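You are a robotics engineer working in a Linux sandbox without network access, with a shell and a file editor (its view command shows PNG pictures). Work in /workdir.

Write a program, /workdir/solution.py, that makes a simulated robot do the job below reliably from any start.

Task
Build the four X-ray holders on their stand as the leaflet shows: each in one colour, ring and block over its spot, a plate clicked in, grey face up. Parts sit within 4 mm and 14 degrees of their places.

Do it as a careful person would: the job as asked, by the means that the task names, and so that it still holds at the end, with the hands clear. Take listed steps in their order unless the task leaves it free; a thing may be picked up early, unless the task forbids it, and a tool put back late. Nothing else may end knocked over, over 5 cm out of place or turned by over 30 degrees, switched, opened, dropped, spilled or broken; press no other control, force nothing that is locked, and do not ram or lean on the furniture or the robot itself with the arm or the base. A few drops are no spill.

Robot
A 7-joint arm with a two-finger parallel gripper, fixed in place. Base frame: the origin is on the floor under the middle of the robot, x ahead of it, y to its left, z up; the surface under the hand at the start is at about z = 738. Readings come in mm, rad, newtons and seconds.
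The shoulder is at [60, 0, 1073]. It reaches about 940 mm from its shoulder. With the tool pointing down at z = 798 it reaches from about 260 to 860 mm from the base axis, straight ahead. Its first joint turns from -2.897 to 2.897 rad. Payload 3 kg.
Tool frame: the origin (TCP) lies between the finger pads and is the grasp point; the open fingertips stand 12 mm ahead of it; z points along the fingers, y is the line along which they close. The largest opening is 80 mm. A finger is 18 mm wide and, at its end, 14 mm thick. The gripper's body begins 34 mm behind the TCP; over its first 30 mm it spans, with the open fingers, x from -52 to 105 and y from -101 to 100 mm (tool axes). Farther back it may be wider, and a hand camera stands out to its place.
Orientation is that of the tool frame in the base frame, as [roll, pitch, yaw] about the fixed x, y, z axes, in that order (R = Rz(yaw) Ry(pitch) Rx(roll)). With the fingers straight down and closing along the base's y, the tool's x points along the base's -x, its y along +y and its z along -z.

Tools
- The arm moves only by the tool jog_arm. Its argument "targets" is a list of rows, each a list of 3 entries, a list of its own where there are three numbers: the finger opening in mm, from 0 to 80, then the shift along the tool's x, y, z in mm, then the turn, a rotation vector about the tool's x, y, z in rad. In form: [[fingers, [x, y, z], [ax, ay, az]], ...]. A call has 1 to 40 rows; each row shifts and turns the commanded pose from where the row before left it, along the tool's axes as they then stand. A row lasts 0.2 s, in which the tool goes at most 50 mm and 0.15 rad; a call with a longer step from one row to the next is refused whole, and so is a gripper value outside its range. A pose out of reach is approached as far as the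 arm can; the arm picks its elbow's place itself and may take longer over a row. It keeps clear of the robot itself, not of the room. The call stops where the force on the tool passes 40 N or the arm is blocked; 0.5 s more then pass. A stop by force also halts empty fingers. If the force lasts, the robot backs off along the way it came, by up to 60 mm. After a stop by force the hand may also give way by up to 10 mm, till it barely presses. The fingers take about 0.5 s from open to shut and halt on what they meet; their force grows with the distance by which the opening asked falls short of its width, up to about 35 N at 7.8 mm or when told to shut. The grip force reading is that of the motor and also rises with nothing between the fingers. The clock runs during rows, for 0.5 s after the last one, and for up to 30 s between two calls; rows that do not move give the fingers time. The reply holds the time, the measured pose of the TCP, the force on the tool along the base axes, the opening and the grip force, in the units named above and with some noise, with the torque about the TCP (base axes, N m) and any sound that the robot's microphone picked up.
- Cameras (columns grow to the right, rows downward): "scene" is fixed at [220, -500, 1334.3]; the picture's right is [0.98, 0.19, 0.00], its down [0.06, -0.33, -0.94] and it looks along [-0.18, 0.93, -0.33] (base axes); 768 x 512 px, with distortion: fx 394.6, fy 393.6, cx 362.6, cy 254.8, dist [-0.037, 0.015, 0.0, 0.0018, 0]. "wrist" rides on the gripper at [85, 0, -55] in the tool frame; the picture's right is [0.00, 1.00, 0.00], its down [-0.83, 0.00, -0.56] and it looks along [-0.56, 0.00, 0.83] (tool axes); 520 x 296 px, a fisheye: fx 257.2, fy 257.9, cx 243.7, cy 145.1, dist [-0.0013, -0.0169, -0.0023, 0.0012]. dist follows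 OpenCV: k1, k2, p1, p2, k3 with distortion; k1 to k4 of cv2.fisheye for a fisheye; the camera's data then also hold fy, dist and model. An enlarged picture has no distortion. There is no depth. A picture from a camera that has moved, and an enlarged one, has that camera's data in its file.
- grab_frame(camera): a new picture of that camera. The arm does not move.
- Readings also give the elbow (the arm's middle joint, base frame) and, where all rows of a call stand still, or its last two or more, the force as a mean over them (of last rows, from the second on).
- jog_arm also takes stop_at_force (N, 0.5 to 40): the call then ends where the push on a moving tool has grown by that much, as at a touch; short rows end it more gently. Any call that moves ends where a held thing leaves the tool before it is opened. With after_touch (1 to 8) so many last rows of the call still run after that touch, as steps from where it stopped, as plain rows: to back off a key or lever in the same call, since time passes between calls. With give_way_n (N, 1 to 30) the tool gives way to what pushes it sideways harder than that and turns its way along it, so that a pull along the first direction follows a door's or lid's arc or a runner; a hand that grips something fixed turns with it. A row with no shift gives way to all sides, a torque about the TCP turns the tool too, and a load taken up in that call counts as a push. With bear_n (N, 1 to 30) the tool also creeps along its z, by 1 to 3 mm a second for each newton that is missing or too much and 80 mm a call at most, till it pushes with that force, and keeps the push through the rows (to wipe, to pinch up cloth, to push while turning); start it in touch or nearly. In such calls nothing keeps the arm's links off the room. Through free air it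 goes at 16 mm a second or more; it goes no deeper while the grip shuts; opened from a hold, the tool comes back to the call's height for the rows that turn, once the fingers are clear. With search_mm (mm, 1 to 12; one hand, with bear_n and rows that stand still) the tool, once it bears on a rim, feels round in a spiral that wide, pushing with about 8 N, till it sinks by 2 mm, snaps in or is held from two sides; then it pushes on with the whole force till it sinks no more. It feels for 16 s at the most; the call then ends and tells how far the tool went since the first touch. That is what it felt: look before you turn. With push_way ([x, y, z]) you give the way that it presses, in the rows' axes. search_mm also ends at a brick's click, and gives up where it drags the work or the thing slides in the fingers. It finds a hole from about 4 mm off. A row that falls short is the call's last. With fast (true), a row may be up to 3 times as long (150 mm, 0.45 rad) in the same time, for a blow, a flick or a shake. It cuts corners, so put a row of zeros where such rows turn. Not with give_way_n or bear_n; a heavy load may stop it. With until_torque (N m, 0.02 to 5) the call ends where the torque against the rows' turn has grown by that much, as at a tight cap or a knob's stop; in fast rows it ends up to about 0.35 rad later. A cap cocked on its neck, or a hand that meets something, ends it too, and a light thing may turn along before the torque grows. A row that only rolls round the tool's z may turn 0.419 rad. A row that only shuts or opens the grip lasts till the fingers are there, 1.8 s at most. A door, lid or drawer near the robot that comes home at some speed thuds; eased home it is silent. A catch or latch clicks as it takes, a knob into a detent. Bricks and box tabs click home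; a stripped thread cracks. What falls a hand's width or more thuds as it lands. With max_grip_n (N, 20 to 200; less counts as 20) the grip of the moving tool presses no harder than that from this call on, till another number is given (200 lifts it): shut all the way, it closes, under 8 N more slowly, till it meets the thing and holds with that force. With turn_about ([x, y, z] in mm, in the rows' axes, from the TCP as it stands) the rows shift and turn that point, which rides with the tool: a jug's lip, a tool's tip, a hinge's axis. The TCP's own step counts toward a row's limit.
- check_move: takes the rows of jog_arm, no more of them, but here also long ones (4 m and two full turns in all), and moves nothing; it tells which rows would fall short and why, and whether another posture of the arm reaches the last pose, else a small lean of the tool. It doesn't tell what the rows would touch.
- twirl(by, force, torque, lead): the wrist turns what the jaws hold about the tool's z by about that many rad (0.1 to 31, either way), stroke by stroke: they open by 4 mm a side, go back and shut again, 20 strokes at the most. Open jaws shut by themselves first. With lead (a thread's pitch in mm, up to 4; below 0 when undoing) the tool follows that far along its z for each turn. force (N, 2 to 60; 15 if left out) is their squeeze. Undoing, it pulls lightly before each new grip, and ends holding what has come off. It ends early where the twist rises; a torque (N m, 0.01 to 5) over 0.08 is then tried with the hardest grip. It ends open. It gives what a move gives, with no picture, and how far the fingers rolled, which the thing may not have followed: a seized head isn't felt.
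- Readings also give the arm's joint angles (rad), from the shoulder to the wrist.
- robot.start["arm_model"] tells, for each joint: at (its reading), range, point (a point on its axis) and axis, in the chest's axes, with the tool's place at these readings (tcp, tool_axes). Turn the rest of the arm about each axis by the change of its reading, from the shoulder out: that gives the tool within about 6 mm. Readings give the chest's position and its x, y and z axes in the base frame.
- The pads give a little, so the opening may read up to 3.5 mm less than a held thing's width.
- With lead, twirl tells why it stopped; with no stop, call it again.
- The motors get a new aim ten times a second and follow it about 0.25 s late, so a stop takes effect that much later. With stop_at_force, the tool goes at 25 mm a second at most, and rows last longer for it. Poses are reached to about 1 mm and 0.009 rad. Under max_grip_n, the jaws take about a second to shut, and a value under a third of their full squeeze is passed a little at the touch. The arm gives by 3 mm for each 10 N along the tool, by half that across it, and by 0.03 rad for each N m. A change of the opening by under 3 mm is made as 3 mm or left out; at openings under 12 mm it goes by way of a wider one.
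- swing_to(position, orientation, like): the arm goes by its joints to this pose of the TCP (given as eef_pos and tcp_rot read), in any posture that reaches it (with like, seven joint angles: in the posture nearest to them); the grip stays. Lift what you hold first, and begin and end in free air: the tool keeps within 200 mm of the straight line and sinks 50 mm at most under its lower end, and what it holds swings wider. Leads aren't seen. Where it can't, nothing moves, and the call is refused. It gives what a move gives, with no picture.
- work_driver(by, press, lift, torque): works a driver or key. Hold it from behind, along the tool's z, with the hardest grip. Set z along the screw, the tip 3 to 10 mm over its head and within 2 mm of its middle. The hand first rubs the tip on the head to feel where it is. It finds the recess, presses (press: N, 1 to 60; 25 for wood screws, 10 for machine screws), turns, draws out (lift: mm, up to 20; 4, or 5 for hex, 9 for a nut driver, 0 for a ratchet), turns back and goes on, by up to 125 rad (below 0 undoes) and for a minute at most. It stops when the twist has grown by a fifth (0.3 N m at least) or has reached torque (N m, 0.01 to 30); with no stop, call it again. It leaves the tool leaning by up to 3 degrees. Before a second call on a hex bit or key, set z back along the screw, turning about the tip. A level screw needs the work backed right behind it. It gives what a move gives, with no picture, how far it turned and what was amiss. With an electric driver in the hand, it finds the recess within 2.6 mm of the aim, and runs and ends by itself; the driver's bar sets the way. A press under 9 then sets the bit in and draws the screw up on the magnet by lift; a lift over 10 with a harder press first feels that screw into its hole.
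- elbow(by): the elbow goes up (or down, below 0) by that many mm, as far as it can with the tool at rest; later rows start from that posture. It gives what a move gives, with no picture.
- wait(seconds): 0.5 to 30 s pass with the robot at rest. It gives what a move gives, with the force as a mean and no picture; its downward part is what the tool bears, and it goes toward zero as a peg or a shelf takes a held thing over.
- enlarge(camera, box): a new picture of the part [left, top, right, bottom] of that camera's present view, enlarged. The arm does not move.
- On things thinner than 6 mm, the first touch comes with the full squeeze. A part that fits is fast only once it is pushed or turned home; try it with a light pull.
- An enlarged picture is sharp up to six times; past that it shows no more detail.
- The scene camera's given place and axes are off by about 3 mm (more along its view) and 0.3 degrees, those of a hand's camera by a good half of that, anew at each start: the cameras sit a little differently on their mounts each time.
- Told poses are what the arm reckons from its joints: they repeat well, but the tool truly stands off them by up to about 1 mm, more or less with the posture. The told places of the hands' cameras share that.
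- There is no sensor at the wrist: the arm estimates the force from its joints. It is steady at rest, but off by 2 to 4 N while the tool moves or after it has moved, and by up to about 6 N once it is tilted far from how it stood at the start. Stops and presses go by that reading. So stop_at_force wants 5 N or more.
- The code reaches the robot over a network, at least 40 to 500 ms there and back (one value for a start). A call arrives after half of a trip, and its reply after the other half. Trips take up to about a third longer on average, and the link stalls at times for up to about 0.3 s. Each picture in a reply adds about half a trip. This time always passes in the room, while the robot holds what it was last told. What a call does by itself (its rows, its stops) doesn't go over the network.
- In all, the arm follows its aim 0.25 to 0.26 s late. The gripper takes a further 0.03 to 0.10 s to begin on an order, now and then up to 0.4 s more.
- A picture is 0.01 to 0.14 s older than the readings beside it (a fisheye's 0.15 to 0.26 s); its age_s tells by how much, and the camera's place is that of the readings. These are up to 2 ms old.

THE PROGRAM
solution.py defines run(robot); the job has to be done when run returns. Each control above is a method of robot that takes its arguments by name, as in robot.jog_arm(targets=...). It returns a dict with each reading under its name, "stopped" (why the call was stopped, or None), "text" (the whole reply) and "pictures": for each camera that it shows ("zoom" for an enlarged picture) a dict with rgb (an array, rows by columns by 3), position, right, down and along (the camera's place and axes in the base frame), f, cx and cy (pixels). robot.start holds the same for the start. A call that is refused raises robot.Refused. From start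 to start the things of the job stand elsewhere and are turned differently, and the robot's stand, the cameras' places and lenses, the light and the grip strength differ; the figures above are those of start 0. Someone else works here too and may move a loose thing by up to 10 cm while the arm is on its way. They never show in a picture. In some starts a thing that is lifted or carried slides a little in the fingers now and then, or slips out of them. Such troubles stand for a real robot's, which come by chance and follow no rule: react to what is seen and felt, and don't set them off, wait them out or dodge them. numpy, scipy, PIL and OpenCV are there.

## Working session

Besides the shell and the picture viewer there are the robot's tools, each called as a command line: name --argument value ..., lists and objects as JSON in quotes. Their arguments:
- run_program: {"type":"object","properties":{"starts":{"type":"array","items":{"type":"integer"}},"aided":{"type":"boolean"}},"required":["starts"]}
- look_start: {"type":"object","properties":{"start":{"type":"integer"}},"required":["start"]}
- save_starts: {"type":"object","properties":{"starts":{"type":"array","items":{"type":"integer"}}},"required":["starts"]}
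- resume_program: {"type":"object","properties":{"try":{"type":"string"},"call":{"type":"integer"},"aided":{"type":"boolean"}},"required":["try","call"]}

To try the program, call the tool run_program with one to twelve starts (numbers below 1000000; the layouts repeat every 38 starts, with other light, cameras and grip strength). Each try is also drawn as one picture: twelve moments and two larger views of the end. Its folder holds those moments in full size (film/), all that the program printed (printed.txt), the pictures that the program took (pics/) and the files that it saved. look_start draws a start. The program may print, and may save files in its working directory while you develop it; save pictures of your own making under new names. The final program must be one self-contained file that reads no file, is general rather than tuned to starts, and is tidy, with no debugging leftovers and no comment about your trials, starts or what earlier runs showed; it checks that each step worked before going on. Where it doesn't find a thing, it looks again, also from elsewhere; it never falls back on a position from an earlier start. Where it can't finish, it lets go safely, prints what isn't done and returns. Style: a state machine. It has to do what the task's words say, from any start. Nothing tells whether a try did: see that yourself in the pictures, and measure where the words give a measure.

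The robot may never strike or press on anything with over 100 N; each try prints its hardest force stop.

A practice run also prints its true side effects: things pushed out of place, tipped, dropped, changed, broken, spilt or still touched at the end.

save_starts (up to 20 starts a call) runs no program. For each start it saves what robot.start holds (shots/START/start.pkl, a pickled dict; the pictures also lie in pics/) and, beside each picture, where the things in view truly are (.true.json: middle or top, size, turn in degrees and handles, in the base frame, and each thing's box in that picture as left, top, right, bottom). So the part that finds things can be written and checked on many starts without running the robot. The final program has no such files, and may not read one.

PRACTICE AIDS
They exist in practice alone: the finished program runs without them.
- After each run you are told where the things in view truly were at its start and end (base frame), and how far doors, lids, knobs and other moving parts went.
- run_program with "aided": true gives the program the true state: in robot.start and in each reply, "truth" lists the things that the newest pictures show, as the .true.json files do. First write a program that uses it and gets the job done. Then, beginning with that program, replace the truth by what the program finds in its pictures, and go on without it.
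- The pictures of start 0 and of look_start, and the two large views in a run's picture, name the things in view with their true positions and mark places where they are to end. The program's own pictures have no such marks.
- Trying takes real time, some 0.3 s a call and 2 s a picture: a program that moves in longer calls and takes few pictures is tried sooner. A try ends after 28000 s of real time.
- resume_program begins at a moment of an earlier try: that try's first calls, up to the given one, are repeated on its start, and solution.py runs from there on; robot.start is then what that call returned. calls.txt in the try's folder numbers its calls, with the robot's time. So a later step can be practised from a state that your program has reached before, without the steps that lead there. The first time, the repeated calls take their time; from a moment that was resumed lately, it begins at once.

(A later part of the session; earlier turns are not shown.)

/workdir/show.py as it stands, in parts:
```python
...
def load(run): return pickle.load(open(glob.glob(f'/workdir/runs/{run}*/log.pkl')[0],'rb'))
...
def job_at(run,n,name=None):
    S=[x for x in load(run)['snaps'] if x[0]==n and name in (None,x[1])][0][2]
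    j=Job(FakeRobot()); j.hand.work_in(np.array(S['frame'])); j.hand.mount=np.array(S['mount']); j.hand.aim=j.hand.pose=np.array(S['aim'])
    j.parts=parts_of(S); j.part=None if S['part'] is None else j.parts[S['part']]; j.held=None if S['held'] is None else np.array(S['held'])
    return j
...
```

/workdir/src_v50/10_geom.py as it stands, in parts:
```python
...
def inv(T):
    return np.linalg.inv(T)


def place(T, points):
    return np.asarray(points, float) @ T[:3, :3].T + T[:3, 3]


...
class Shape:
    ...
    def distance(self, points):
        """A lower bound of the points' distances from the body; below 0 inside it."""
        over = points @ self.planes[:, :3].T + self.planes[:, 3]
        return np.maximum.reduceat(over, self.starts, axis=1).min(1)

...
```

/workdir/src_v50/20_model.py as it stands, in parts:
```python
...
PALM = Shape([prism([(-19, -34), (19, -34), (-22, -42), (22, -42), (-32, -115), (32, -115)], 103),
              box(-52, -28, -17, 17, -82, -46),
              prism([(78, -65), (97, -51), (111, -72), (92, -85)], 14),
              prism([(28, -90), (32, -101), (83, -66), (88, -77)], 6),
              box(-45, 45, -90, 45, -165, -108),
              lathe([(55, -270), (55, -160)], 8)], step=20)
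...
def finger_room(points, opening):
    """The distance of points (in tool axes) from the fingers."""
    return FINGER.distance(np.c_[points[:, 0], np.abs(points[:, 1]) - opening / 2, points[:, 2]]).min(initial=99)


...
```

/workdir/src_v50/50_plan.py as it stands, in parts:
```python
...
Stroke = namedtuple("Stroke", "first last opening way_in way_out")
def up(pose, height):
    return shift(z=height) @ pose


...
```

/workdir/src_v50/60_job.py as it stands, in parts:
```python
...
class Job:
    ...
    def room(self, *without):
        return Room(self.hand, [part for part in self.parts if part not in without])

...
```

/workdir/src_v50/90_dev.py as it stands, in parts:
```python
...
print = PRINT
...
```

```bash
cd /workdir && export OMP_NUM_THREADS=1 OPENBLAS_NUM_THREADS=1 && cat > tmp/t1.py <<'E'
from show import *
j=job_at('050_start155',663,'SHOVE'); h=j.hand; h.width=80; part=j.part
st=Stroke(*pickle.load(open('tmp/st.pkl','rb'))); room=j.room(part)
for z in range(40,100,10):
    T=up(st.first,z); near=place(inv(T),room.points); d=PALM.distance(near); k=d.argmin()
    print(T[2,3].round(),d[k].round(1),near[k].round(),room.points[k].round(),round(finger_room(near,80),1))
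E
./py tmp/t1.py; ./py show.py 050_start155 151,152,153,154 4 0.8 raw;  grep -n "purple holder's block\|purple block\|TRUTH\|pick cost\|^!!\|^    #" runs/050_start155/detail.txt | awk '/calls 681-694/{f=1} f' | grep -v "    fit" | head -64 | grep "TRUTH\|SHOVE\|#" | cut -c1-110
```

```text
124.0 25.0 [31. 28. -9.] [-31. -63. 152.] 14.2
134.0 28.2 [-38. 131. -59.] [102. -62. 147.] 7.0
144.0 28.2 [-45. 131. -52.] [102. -62. 147.] 1.6
154.0 29.0 [-47. 132. -40.] [ 97. -56. 148.] 1.2
164.0 30.7 [-52. 133. -33.] [ 97. -54. 150.] 7.5
174.0 38.5 [-57. 137. -26.] [100. -51. 151.] 13.7
437:    TRUTH [  6.8 -57.2  35.8] tilt 90 mine [  6.8 -57.6  35.5]
439:SHOVE the purple holder's block calls 694-701 t1213 cpu 37.1
442:    TRUTH [  6.8 -57.2  35.8] tilt 90 mine [  6.4 -57.6  35.5]
444:SHOVE the purple holder's block calls 708-714 t1267 cpu 33.7
447:    TRUTH [  6.8 -57.2  35.8] tilt 90 mine [  6.4 -57.   35.5]
449:SHOVE the purple holder's block calls 721-727 t1319 cpu 29.3
452:    TRUTH [  6.3 -56.4  35.8] tilt 90 mine [  5.9 -56.7  35.5]
454:SHOVE the purple holder's block calls 734-741 t1373 cpu 28.3
457:    TRUTH [  5.4 -56.9  35.8] tilt 90 mine [  5.4 -56.8  35.5]
459:SHOVE the purple holder's block calls 748-755 t1426 cpu 28.6
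462:    TRUTH [  5.4 -56.9  35.8] tilt 90 mine [  5.  -56.7  35.5]
464:SHOVE the purple holder's block calls 762-768 t1479 cpu 26.8
467:    TRUTH [  4.9 -56.1  35.8] tilt 90 mine [  4.6 -56.2  35.4]
469:SHOVE the purple holder's block calls 775-781 t1531 cpu 29.7
473:    TRUTH [ 10.5 -63.2  29.8] tilt 74 mine [ 10.  -63.8  29.8]
475:SHOVE the purple holder's block calls 788-795 t1586 cpu 29.9
479:    TRUTH [ 13.3 -73.2  21.8] tilt 62 mine [ 12.4 -73.1  21.5]
481:    #808 jog_arm t1635.8 at [-30.6 -97.5  58.5] F[ 0.9 -1.7  2. ] w79.8 stopped in row 2: the force on the
482:SHOVE the purple holder's block calls 802-809 t1637 cpu 28.7
487:    TRUTH [ 12.5 -73.7  21.8] tilt 62 mine [ 11.9 -74.3  21.7]
489:SHOVE the purple holder's block calls 816-823 t1694 cpu 30.1
494:    TRUTH [  -3.3 -114.4    5.8] tilt 29 mine [  -3.8 -114.5    6.1]
503:    TRUTH [-190.  -230.7    5.8] tilt 29 mine [-189.9 -231.     6.1]
515:    TRUTH [ 39.5 -28.4 159.8] tilt 0 mine [ 39.4 -28.1 159.6]
516:    #877 jog_arm t1776.0 at [ 39.3   1.7 143.5] F[1.3 3.3 3.7] w22.1  
517:    #878 jog_arm t1777.5 at [ 38.9   1.1 142.5] F[1.1 3.7 0.2] w31.9  
518:    #879 jog_arm t1778.6 at [ 39.3   1.4 172.5] F[0.3 2.1 0.4] w31.9  
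524:    TRUTH [ 39.5 -28.4 134.8] tilt 2 mine [ 39.3 -28.5 134.7]
527:    TRUTH [ 115.1 -212.4   10.8] tilt 0 mine [ 114.8 -213.1   10.7]
532:!!   CHAOS #902 drops the orange holder's plate at [  67. -136.  185.], w 0.0
```

View /workdir/tmp/a.png

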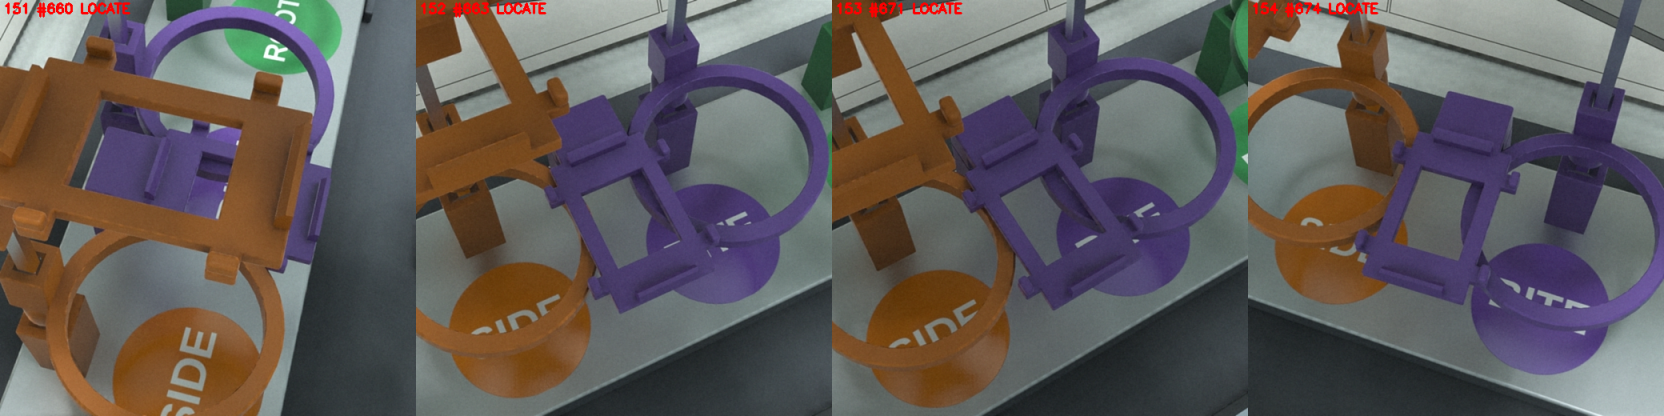

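```bash
cd /workdir && awk '/LOCATE the purple holder.s plate calls 1244/{f=1} f' runs/050_start155/detail.txt | head -48 | cut -c1-220
```

```text
LOCATE the purple holder's plate calls 1244-1250 t2450 cpu 0.2
    fit light plate pics [274, 273] x1 share 1.00 n308 [ 169.69 -230.3     1.32] r[  0.    0.  -20.2]
    TRUTH [ 169.8 -229.9    1.8] tilt 0 mine [ 169.7 -230.3    1.5]
PLAN the purple holder's plate calls 1250-1250 t2450 cpu 0.3
    pick cost 41.8 opening 47 tilt 18 pad [ 0.   5.1 10.1] dir [ 0.    0.31 -0.95] tumble False skew [0. 0. 0.]
GRASP the purple holder's plate calls 1250-1257 t2466 cpu 0.2
    fit light plate pics [275] x1 share 1.00 n154 [ 169.74 -230.41    1.43] r[ -0.   -0.2 159.8]
CARRY the purple holder's plate calls 1257-1260 t2475 cpu 0.2
ALIGN the purple holder's plate calls 1260-1267 t2484 cpu 2.5
    fit light plate pics [276] x1 share 0.86 n154 [ 39.04 -37.85 176.98] r[1.8 0.3 0.8]
    fit purple block pics [276] x1 share 0.99 n224 [ 38.97  -0.58 116.43] r[1.9 0.1 0.1]
    fit light plate pics [277] x125 share 0.82 n154 [ 39.08 -37.65 162.31] r[1.8 0.3 0.3]
    fit purple block pics [277] x1 share 0.99 n122 [ 39.14  -0.57 116.34] r[2.1 0.1 0.1]
    held vs grasp [-0.09  0.57  0.1 ] r[0.3 0.1 0.1] seat [ 39.26 -37.8  149.61] r[2.1 0.1 0.1] now [ 39.99 -38.03 156.75] r[1.8 0.3 0.2]
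    TRUTH [ 40.9 -38.2 156.8] tilt 2 mine [ 40.  -38.  156.8]
    #1268 jog_arm t2485.1 at [ 40.4 -34.3 163.1] F[ 0.3 -0.1  5.9] w31.9  
    #1269 jog_arm t2486.2 at [ 40.4 -33.9 163.5] F[-0.2 -2.4 10.8] w31.9  
    #1270 jog_arm t2487.3 at [ 39.9 -34.  162.4] F[-0.1 -2.8 14.1] w32.2  
    #1271 jog_arm t2488.4 at [ 40.4 -33.9 160.5] F[ 0.1 -2.9 14.2] w32.2  ['heard: snap']
    #1272 jog_arm t2489.3 at [ 40.1 -34.3 161.1] F[ 1.3 -0.8  5.9] w32.2  
    #1273 jog_arm t2491.0 at [ 40.  -34.7 160.2] F[0.8 0.3 3.6] w38.1  
    #1274 jog_arm t2492.1 at [ 39.9 -34.9 190. ] F[0.3 1.5 0.9] w38.1  
INSERT the purple holder's plate calls 1267-1274 t2492 cpu 0.0
VERIFY the purple holder's plate calls 1274-1287 t2512 cpu 1.6
    fit purple ring pics [278, 279] x2 share 0.97 n416 [38.88  0.41 66.41] r[ 2.6 -0.5 -2.1]
    fit purple arm pics [278, 279] x2 share 0.81 n105 [39.04 -0.12 13.94] r[-0.  -0.2 -0. ]
    fit purple block pics [278, 279] x6 share 0.04 n250 [ 35.82  -1.66 115.61] r[-4.3  6.1  2.3]
    fit purple ring pics [280, 281] x2 share 0.92 n367 [38.87  0.27 66.7 ] r[ 2.3 -0.8 -2.2]
    fit purple arm pics [280, 281] x2 share 0.81 n63 [39.17 -0.15 13.95] r[-0.   0.1 -0. ]
    fit purple block pics [280, 281] x6 share 0.06 n260 [ 40.22  -1.35 115.6 ] r[-0.5 -4.7 -2.3]
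LOCATE the purple holder's block calls 1287-1287 t2512 cpu 0.0
    TRUTH [ -18.7 -118.2   32.8] tilt 90 mine None
SURVEY the purple holder's block calls 1287-1326 t2585 cpu 22.3
    fit light plate pics [282, 283, 284] x157 share 1.00 n308 [  49.84 -173.69    0.85] r[  1.    1.1 -16.5]
    fit purple block pics [282, 283, 284] x2 share 0.83 n526 [ -20.47 -136.76    5.71] r[-89.7   3.9  -3.7]
    fit purple block pics [282] x8 share 0.81 n212 [ -19.97 -136.38    5.08] r[-89.8   4.   -2.6]
    fit light plate pics [282] x102 share 0.00 n0 [ 14.63 -99.29 -54.02] r[-66.2 -72.6 148.7]
    fit dark plate pics [282] x42 share 0.00 n0 [-486.4    -4.1    56.85] r[62.8 80.3 72.4]
    fit light plate pics [283] x192 share 1.00 n154 [  62.25 -151.86   69.49] r[79.3 51.1 77.7]
    fit light plate pics [284] x288 share 1.00 n154 [  31.99 -204.14   98.87] r[-21.3  58.1 -88. ]
    fit purple block pics [286, 285] x1 share 0.96 n508 [ -20.84 -135.95    5.34] r[-89.8   4.3  -4.3]
    fit light plate pics [288, 287] x16 share 0.66 n212 [  41.32 -211.92    1.03] r[ -0.3   3.3 179.9]
    fit light plate pics [288] x8 share 0.71 n148 [  41.25 -144.62   21.19] r[ 69.5 -14.5 -99.7]
    fit light plate pics [287] x32 share 0.89 n127 [  35.95 -140.36   17.84] r[-12.4  48.5 -66.3]
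    fit light plate pics [290, 289] x4 share 0.57 n161 [  41.85 -211.21   -0.26] r[ -0.2   1.5 179.6]
    fit dark plate pics [289] x2 share 0.12 n208 [  27.66 -222.94   29.58] r[ 90.1 -51.9 -82.1]
    fit light plate pics [289] x14 share 0.79 n108 [  41.52 -211.46    0.89] r[ -0.2   2.  179.9]
    fit light plate pics [292, 291] x11 share 0.80 n148 [  41.49 -221.01   24.56] r[-25.1  68.4 -64.3]
```

```bash
cd /workdir && ls && wc -l src/*.py && cat src/50_plan.py
```

```text
build.py
chain.py
dbgfind.py
dev.py
dev2.py
drops.py
ed.py
endcheck.py
evfind.py
evsurvey.py
mc.py
mcfar.py
mk.sh
mont.py
pics
py
runs
seefind.py
shots
show.py
showlog.py
solution.py
src
src_v15
src_v23
src_v28
src_v32
src_v33
src_v40
src_v44
src_v50
st.sh
start0
tmp
truth.py
    17 src/00_head.py
   178 src/10_geom.py
   247 src/20_model.py
   154 src/30_vision.py
   319 src/32_fit.py
   186 src/40_arm.py
   315 src/50_plan.py
   415 src/60_job.py
   120 src/90_dev.py
    18 src/e1.py
    40 src/e2.py
    12 src/e3.py
    36 src/e4.py
    19 src/e4h.py
     4 src/e5.py
    22 src/xkin.py
    67 src/xlib.py
  2169 total
# ---------------------------------------------------------------- planning the moves

FINGER_SKIN = np.vstack([FINGER.corners, skin(FINGER.pieces, 6)])
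PALM_SKIN = np.vstack([PALM.corners, skin(PALM.pieces, 16)])
NO_LOAD = np.zeros((0, 3))
STANDOFF, FAR_OUT, STRETCHED_ELBOW = 45.0, 875, 0.65
TRAVEL_HEIGHTS = range(0, 391, 30)
JOINT_LEVERS = (700, 600, 600, 400, 250, 250, 120)
SQUARE = np.eye(4)
SKEWS = [about(PAD_MIDDLE * Z, turn(place(turn(Z * rad(side)), X * rad(degrees))))
         for degrees in (12, 22, 30, 38) for side in (45, 135, 225, 315, 0, 180)]
DRAGGING_TIPS = [(turn(-Y * rad(40)) @ POINTING_DOWN @ shift(-9, 0, -12), 0)] + [
    (turn(Z * rad(swerve)) @ turn(-Y * rad(46)) @ turn(X * np.pi) @ shift(9, -50 * np.sign(swerve), -12), 80)
    for swerve in (-28, 45)]
Pick = namedtuple("Pick", "cost grasp pose skew opening way_in way_out")
Tumble = namedtuple("Tumble", "cost down landing drop")
Stroke = namedtuple("Stroke", "first last opening way_in way_out")


def up(pose, height):
    return shift(z=height) @ pose


def tilt(tool):
    return angle(tool[..., :3, 2], -Z)


def finger_points(opening):
    points = FINGER_SKIN + Y * opening / 2
    return np.vstack([points, points * [1, -1, 1]])


def straddle(width, points):
    """For a grip of that width taken askew: its middle and its width along the tool's y, by the part's points."""
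    x, y, z = points.T
    within = np.abs(y) < width / 2 + 14
    swept, pinched = y[within & (np.abs(x) < 11) & (z < 14)], y[within & (np.abs(x) < 8) & (np.abs(z - 2) < 8)]
    if not len(pinched) or np.ptp(pinched) < 0.8 * width:
        return None
    return (swept.min() + swept.max()) / 2, np.ptp(swept)


class Room:
    """The free space among the fixed things, the known parts and the places where missing ones may be."""

    def __init__(self, hand, parts):
        self.hand = hand
        known = [(part.kind, part.pose) for part in parts if part.pose is not None]
        feared = [(part.kind, pose) for part in parts if part.pose is None and part.base.done for pose in part.haunts()]
        points = np.vstack([FIXED_POINTS] + [place(pose, kind.coarse) for kind, pose in known + feared])
        self.points = points[points[:, 2] > ground(points) + 0.7]
        self.bodies = [(FIXTURES, np.eye(4))] + [(kind.solid, pose) for kind, pose in known]
        self.tree = cKDTree(self.points)
        self.roofs = cKDTree(np.vstack([NO_LOAD] + [place(part.pose, part.kind.coarse) for part in parts
                                                    if part.done and part.kind in (RING, BLOCK)]))

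    def around(self, points):
        """The points' distance from the nearest thing."""
        return self.tree.query(points, distance_upper_bound=90)[0].min(initial=90)

    def admits(self, kind, pose, depth):
        """Whether a part at that pose would reach no deeper than that into the ground or another thing."""
        points = place(pose, kind.coarse)
        outside_holes = points[HOLES.query(points[:, :2])[0] > 5]
        return (points[:, 2] > ground(points, -depth) - depth).all() and all(
            shape.distance(place(inv(at), outside_holes)).min() > -depth for shape, at in self.bodies)

    def bears(self, kind, pose, error):
        """Whether a part can rest at a pose that is measured with that error: on something, but not in it."""
        points = place(pose, kind.coarse)
        gap = min(self.around(points), (points[:, 2] - ground(points, error)).min())
        return gap < 2 * error and self.admits(kind, pose, error)

    def settled(self, kind, pose):
        """A measured pose kept out of the ground, and set exactly on it if the part lies free there."""
        points, down = place(pose, kind.coarse), -pose[2, :3]
        rest, floor = kind.landings[(kind.landings @ down).argmax()], ground(points)
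        on_floor = np.ptp(floor) == 0 and (points[:, 2] - floor).min() < 3
        free = on_floor and self.around(points) > 3 and angle(down, rest) < 8
        if free:
            pose = pose @ about(kind.looks[0][0].middle, tip_onto(rest, down))
            points = place(pose, kind.coarse)
        depth = (ground(points, -3) - points[:, 2]).max()
        return up(pose, depth if free else max(depth, 0))

    def for_hand(self, tool, opening, load=NO_LOAD):
        """The clearance of the hand and its load. Fingertips may brush the ground; the palm keeps off."""
        near = place(inv(tool), self.points)
        near = near[((near > [-80, -130, -300]) & (near < [140, 130, 40])).all(1)]
        fingers, palm, load = (place(tool, points) for points in (finger_points(opening), PALM_SKIN, load))
        return min(finger_room(near[np.abs(near[:, 0]) < 40], opening), PALM.distance(near).min(initial=99) - 3,
                   (fingers[:, 2] - ground(fingers, 1)).min() + 1.8, (palm[:, 2] - ground(palm, 8)).min() - 3,
                   WALL_X - np.abs(palm[:, 0]).max(), self.around(load), (load[:, 2] - ground(load)).min(initial=99))

    def for_arm(self, joints):
        """The clearance of the forearm in each posture. Its balls lie along the wrist's hinge and along itself."""
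        _, places, axes = forward(joints)
        balls = place(inv(self.hand.frame), places[:, [4]] + FOREARM_BALLS @ axes[:, [5, 4]])
        gaps = [self.tree.query(balls, distance_upper_bound=90)[0], balls[..., 2] - ground(balls, FOREARM_RADIUS),
                WALL_X - np.abs(balls[..., 0])]
        return np.min(gaps, (0, 2)) - FOREARM_RADIUS

    def reaches(self, poses):
        """The postures for tool poses, and which of them are in easy reach and keep the forearm clear."""
        joints, easy = self.hand.reaches(poses)
        easy[easy] = self.for_arm(joints[easy]) > 10
        return joints, easy

    def open_above(self, tool, opening, margin):
        """Whether the hand can come straight down to a pose with that clearance."""
        return all(self.for_hand(up(tool, height), opening) > margin for height in range(0, 141, 20))

    def open_between(self, first, last, load):
        """Whether arm and hand keep clear while the joints turn evenly from one posture to another."""
        joints = np.linspace(first, last, 2 + int(norm((last - first) * JOINT_LEVERS) / 12))
        way = inv(self.hand.frame) @ forward(joints)[0]
        return self.for_arm(joints).min() > 15 and all(self.for_hand(pose, self.hand.width, load) > 15 for pose in way)

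    def ladder(self, pose):
        """The pose raised to each height of travel, or till the arm is nearly stretched; each with its posture."""
        poses = np.array([up(pose, max(0, height - pose[2, 3])) for height in TRAVEL_HEIGHTS])
        joints = self.hand.reaches(poses)[0]
        rungs = np.minimum(np.arange(len(poses)), np.cumprod(joints[1:, 3] > STRETCHED_ELBOW).sum())
        return zip(poses[rungs], joints[rungs])

    def travel(self, goal, opening, load=NO_LOAD):
        """Takes the hand up, across and down to a pose, by the lowest way that is clear, or else by the highest."""
        hand = self.hand
        for height, (start, first), (end, last) in zip(TRAVEL_HEIGHTS, self.ladder(hand.aim), self.ladder(goal)):
            if start[2, 3] > hand.aim[2, 3]:
                if height < TRAVEL_HEIGHTS[-1] and not self.open_between(first, last, load):
                    continue
                hand.go(start)
            if self.open_between(hand.joints, last, load):
                break
        hand.swing(end, last)
        hand.opening = opening
        hand.go(goal, rest=3)

    def viewpoint(self, point, heading, slope, distance, hiders):
        """The clear tool pose that best sees the point from about that heading and slope off the vertical (degrees)."""
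        options = sorted(itertools.product(range(-120, 121, 20), (0, -12, 12, -24, 24), (0, 50, 100, 180)),
                         key=lambda option: abs(option[0]) + abs(option[1]) + option[2] / 3)
        poses = []
        for swerve, dip, farther in options:
            pose = turn(Z * rad(heading + swerve)) @ turn(Y * rad(CAMERA_SLOPE - slope - dip)) @ POINTING_DOWN
            poses.append(shift(*(point - place(pose @ MOUNT, Z * (distance + farther)))) @ pose)
        blind = None
        for pose, easy in zip(poses, self.reaches(poses)[1]):
            if easy and self.open_above(pose, 80, 20):
                if not hidden(hiders, place(pose, MOUNT[:3, 3]), point[None]).any():
                    return pose
                blind = pose if blind is None else blind
        return self.hand.aim if blind is None else blind

    def picks(self, kind, lying, grasps, margin, skew=SQUARE):
        """Yields the ways in which the hand can take a part that lies at that pose, the likeliest first."""
        options = [(grasp, lying @ symmetry) for symmetry in kind.symmetries for grasp in grasps]
        tools = np.array([pose @ grasp.tool for grasp, pose in options]).reshape(-1, 4, 4) @ skew
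        upright = np.nonzero(tilt(tools) < 75)[0]
        if not len(upright):
            return
        joints, easy = self.reaches(tools[upright])
        easy &= self.reaches(up(tools[upright] @ shift(z=-STANDOFF), 130))[1]
        costs = [options[k][0].cost + 0.1 * tilt(tools[k]) + abs(q[6] + 0.8) + 30 * max(0, 0.35 - q[5])
                 + 4 * (k >= len(grasps)) for k, q in zip(upright, joints)]
        for cost, k in sorted(zip(np.array(costs)[easy], upright[easy])):
            (grasp, pose), tool = options[k], tools[k]
            span = (0, grasp.width) if skew is SQUARE else straddle(grasp.width, place(inv(tool) @ pose, kind.fine))
            if span is None:
                continue
            tool, width = tool @ shift(y=span[0]), span[1]
            openings, shut = [], self.for_hand(tool, grasp.width + 2)
            for gap in (14, 9, 5):
                opening, room = min(width + gap, 80), shut
                for back in (0, 6, 14, 24, 35):
                    room = min(room, self.for_hand(tool @ shift(z=-back), opening)) if room > margin else room
                if room > margin:
                    openings.append((cost + 2 * max(0, 4 - room) + 0.6 * (14 - gap), opening))
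            if openings:
                cost, opening = min(openings)
                ways = self.ways(tool, opening, place(pose, kind.coarse))
                if ways:
                    yield Pick(cost, grasp, pose, skew @ shift(y=span[0]), opening, *ways)

    def ways(self, tool, opening, load):
        """The shifts from a pose to where the hand comes from, and to where it can rise with its load; or None."""
        def is_free(way):
            shifts = np.vstack([np.linspace(0.1 * way, way, 15), np.linspace(way, way + 150 * Z, 40)])
            passed = [shift(*s) @ tool for s in shifts[4:15:3]]
            return (self.open_above(shift(*way) @ tool, opening, 4)
                    and all(self.for_hand(pose, opening) > 0 for pose in passed)
                    and np.isinf(self.roofs.query(load + shifts[:, None], distance_upper_bound=1.2)[0]).all()
                    and self.for_arm(self.hand.reaches(passed)[0]).min() > 10)

        for back in np.outer((-STANDOFF, -2 * STANDOFF), tool[:3, 2]):
            if is_free(back):
                return back, 35 * Z if is_free(35 * Z) else back
        return None

    def mounting(self, part, grasps):
        """Those of the grasps by which the hand can bring the part into its seat."""
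        tools = part.seat() @ np.array([grasp.tool for grasp in grasps])
        low, high = up(tools, part.kind.release), up(tools, part.kind.lead + 22)
        easy = self.reaches(low)[1] & self.reaches(high)[1]
        return [grasp for grasp, tool, ok in zip(grasps, low, easy)
                if ok and self.open_above(tool, grasp.width + 10, 1)]

    def lay_down_pose(self, kind, grasp, finals):
        """A pose for the held part over a clear place of the mat, from which it can be taken better."""
        tool, tumble = grasp.tool, best_tumble(kind, grasp)
        held = tip_onto(tumble.down, -Z) @ shift(*-kind.solid.middle)
        landed = tip_onto(held[:3, :3] @ tumble.landing, -Z) @ held
        held, landed = (up(pose, drop - place(pose, kind.solid.corners)[:, 2].min())
                        for pose, drop in ((held, tumble.drop), (landed, 0)))
        better = finals if is_easy(kind, tumble) else [other for other, after in tumbles(kind) if is_easy(kind, after)]
        spots = [np.array([x, y, 0.0]) for x in range(-290, 291, 20) for y in range(-230, 0, 20)]
        spots = sorted((spot for spot in spots if ground(spot, 45) == 0), key=lambda spot: (
            0.03 * norm(spot - self.hand.pose[:3, 3]) + 0.08 * norm(spot - self.hand.shoulder())
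            - min(self.around([spot + 10 * Z]), kind.solid.radius + 20)))
        for spot in spots[:12] + spots[12:60:6]:
            places = [shift(*spot) @ turn(Z * yaw) for yaw in rad(np.arange(0, 360, 20))]
            places.sort(key=lambda at: angle((at @ landed)[:3, :3] @ kind.back, self.hand.outward(spot)))
            for at, easy in zip(places, self.reaches(np.array(places) @ held @ tool)[1]):
                points = place(at @ held, kind.coarse)
                if not easy or ground(points, -3).any() or ground(points, 10).any() or self.around(points) < 10:
                    continue
                if all(self.open_above(at @ held @ tool @ shift(z=-back), grasp.width + 10, 1.2)
                       for back in (0, 20, STANDOFF)) and any(self.picks(kind, at @ landed, better, 1.5)):
                    return at @ held
        return None

    def shove(self, kind, pose, shunned):
        """A level stroke of the shut fingers that pushes a part into the open and to none of the shunned places."""
        points, middle = place(pose, kind.coarse), place(pose, kind.weight_at)
        wishes = []
        for heading, length in itertools.product(rad(np.arange(0, 360, 15)), (12, 25, 45, 70)):
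            way = turn(Z * heading)[:3, 0]
            passed = [points + way * s for s in np.linspace(5, length, length // 4)]
            end = middle + way * length
            if end[1] > min(-280, middle[1]) and all(norm((end - other)[:2]) > 8 for other in shunned) and all(
                    self.admits(kind, shift(*way * s) @ pose, 2) for s in range(5, length + 1, 4)):
                astray = norm(end[:2] - np.clip(end[:2], (-280, -230), (280, -180)))
                wishes.append((0.5 * astray + 0.1 * length - min(self.around(passed[-1]), 22), heading, length))
        axes = [(lean / 5 + abs(np.sin(yaw)), turn(Z * yaw) @ turn(-Y * rad(lean)) @ POINTING_DOWN)
                for yaw in rad(np.arange(0, 360, 15)) for lean in (0, 25, 45, 60, 70)]
        wishes.sort()
        pairs = sorted(itertools.product(wishes[:30], axes), key=lambda pair: pair[0][0] + pair[1][0])
        tools = [shift(*middle) @ turn(Z * heading) @ tool @ shift(z=-8) for (_, heading, _), (_, tool) in pairs]
        for k in np.nonzero(self.reaches(tools)[1])[0]:
            _, heading, length = pairs[k][0]
            way, tool = turn(Z * heading)[:3, 0], up(tools[k], -place(tools[k], finger_points(0))[:, 2].min())
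            for height in np.arange(max(points[:, 2].min(), ground(middle)) + 0.8, points[:, 2].max() - 1.5, 3)[:6]:
                stroke = self.stroke(up(tool, height), way, length, points)
                if stroke:
                    return stroke
        ways = [place(turn(Z * heading), X * length) for _, heading, length in wishes[:8]]
        return next(filter(None, (self.drag(kind, pose, way, *tips) for tips in DRAGGING_TIPS for way in ways)), None)

    def stroke(self, tool, way, length, points):
        """A clear stroke through a pose that moves the points by that length."""
        def at(distance):
            return shift(*way * distance) @ tool

        if self.for_hand(at(length - 40), 0) < -10:
            return None
        touch = next((s for s in range(-80, 10, 2) if finger_room(place(inv(at(s)), points), 0) < 1), None)
        if touch is None or not all(self.for_hand(at(s), 0) > 1.5 for s in np.linspace(touch + length, touch - 5, 12)):
            return None
        first, last = at(touch - 5), at(touch + length)
        ways = [self.ways(end, 0, NO_LOAD) for end in (first, last)]
        if all(ways) and self.reaches([first, last])[1].all() and all(
                finger_room(place(inv(first), points - s), 0) > 1 for s in np.linspace(0, 2 * ways[0][1], 12)):
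            return Stroke(first, last, 0, ways[0][1], ways[1][1])
        return None

    def drag(self, kind, pose, way, tips, opening):
        """A stroke of a fingertip that bears lightly on a part, low and far out so that it doesn't tip."""
        points, spots = place(pose, kind.fine), place(pose, kind.coarse)
        outward = self.hand.outward(points.mean(0))
        spots = spots[np.argsort(spots @ (Z - 0.5 * outward))]
        tools = np.array([shift(*spot) for spot in spots]) @ tip_onto(X, outward) @ tips
        for tool in tools[self.reaches(tools)[1] & self.reaches(shift(*way) @ tools)[1]]:
            passed = [shift(*way * s - 2.5 * Z) @ tool for s in np.linspace(0, 1, 10)]
            if finger_room(place(inv(tool), points), opening) > -0.3 and all(
                    self.open_above(at, opening, 1.5) for at in passed):
                return Stroke(passed[0], passed[-1], opening, 25 * Z, 35 * Z)
        return None


def best_tumble(kind, grasp):
    """How to let go of a part that is held like that, so that it settles as near to upright as it can."""
    level = np.nonzero(kind.downs @ grasp.tool[:3, 2] > 0.3)[0]
    downs, landings, finger = kind.downs[level], kind.landings[level], FINGER.corners + Y * (grasp.width / 2 + 5)
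    hand = [place(grasp.tool, points) for points in (np.vstack([finger, finger * [1, -1, 1]]), PALM.corners)]
    body, fingers, palm = ((downs @ points.T).max(1) for points in [kind.solid.corners] + hand)
    drops = np.maximum(0, np.maximum(fingers, palm + 6) - body)
    left = np.min([3 * angle(landings, bottom) + 110 * k for k, bottom in enumerate(kind.bottoms)], 0)
    doubts = np.exp(-kind.margins[level] / (10 + np.minimum(drops, 10)))
    costs = (left + 0.7 * angle(downs, landings) + 400 * doubts + drops * (1.5 + drops / 20)
             + 100 * np.abs((downs - landings) @ grasp.tool[:3, 1]) + 0.3 * angle(downs, grasp.tool[:3, 2]))
    k = costs.argmin()
    return Tumble(costs[k], downs[k], landings[k], drops[k])


@functools.cache
def tumbles(kind):
    """All grasps of a kind as ways to lay it down, each with its best tumble."""
    pairs = [(grasp, best_tumble(kind, grasp)) for grasp in kind.grasps]
    return [(grasp._replace(cost=2 * grasp.cost + tumble.cost, final=False), tumble) for grasp, tumble in pairs]


def is_easy(kind, tumble):
    """Whether the part will then lie so that it can be taken and mounted."""
    return angle(tumble.landing, kind.bottoms[0]) < 25
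```

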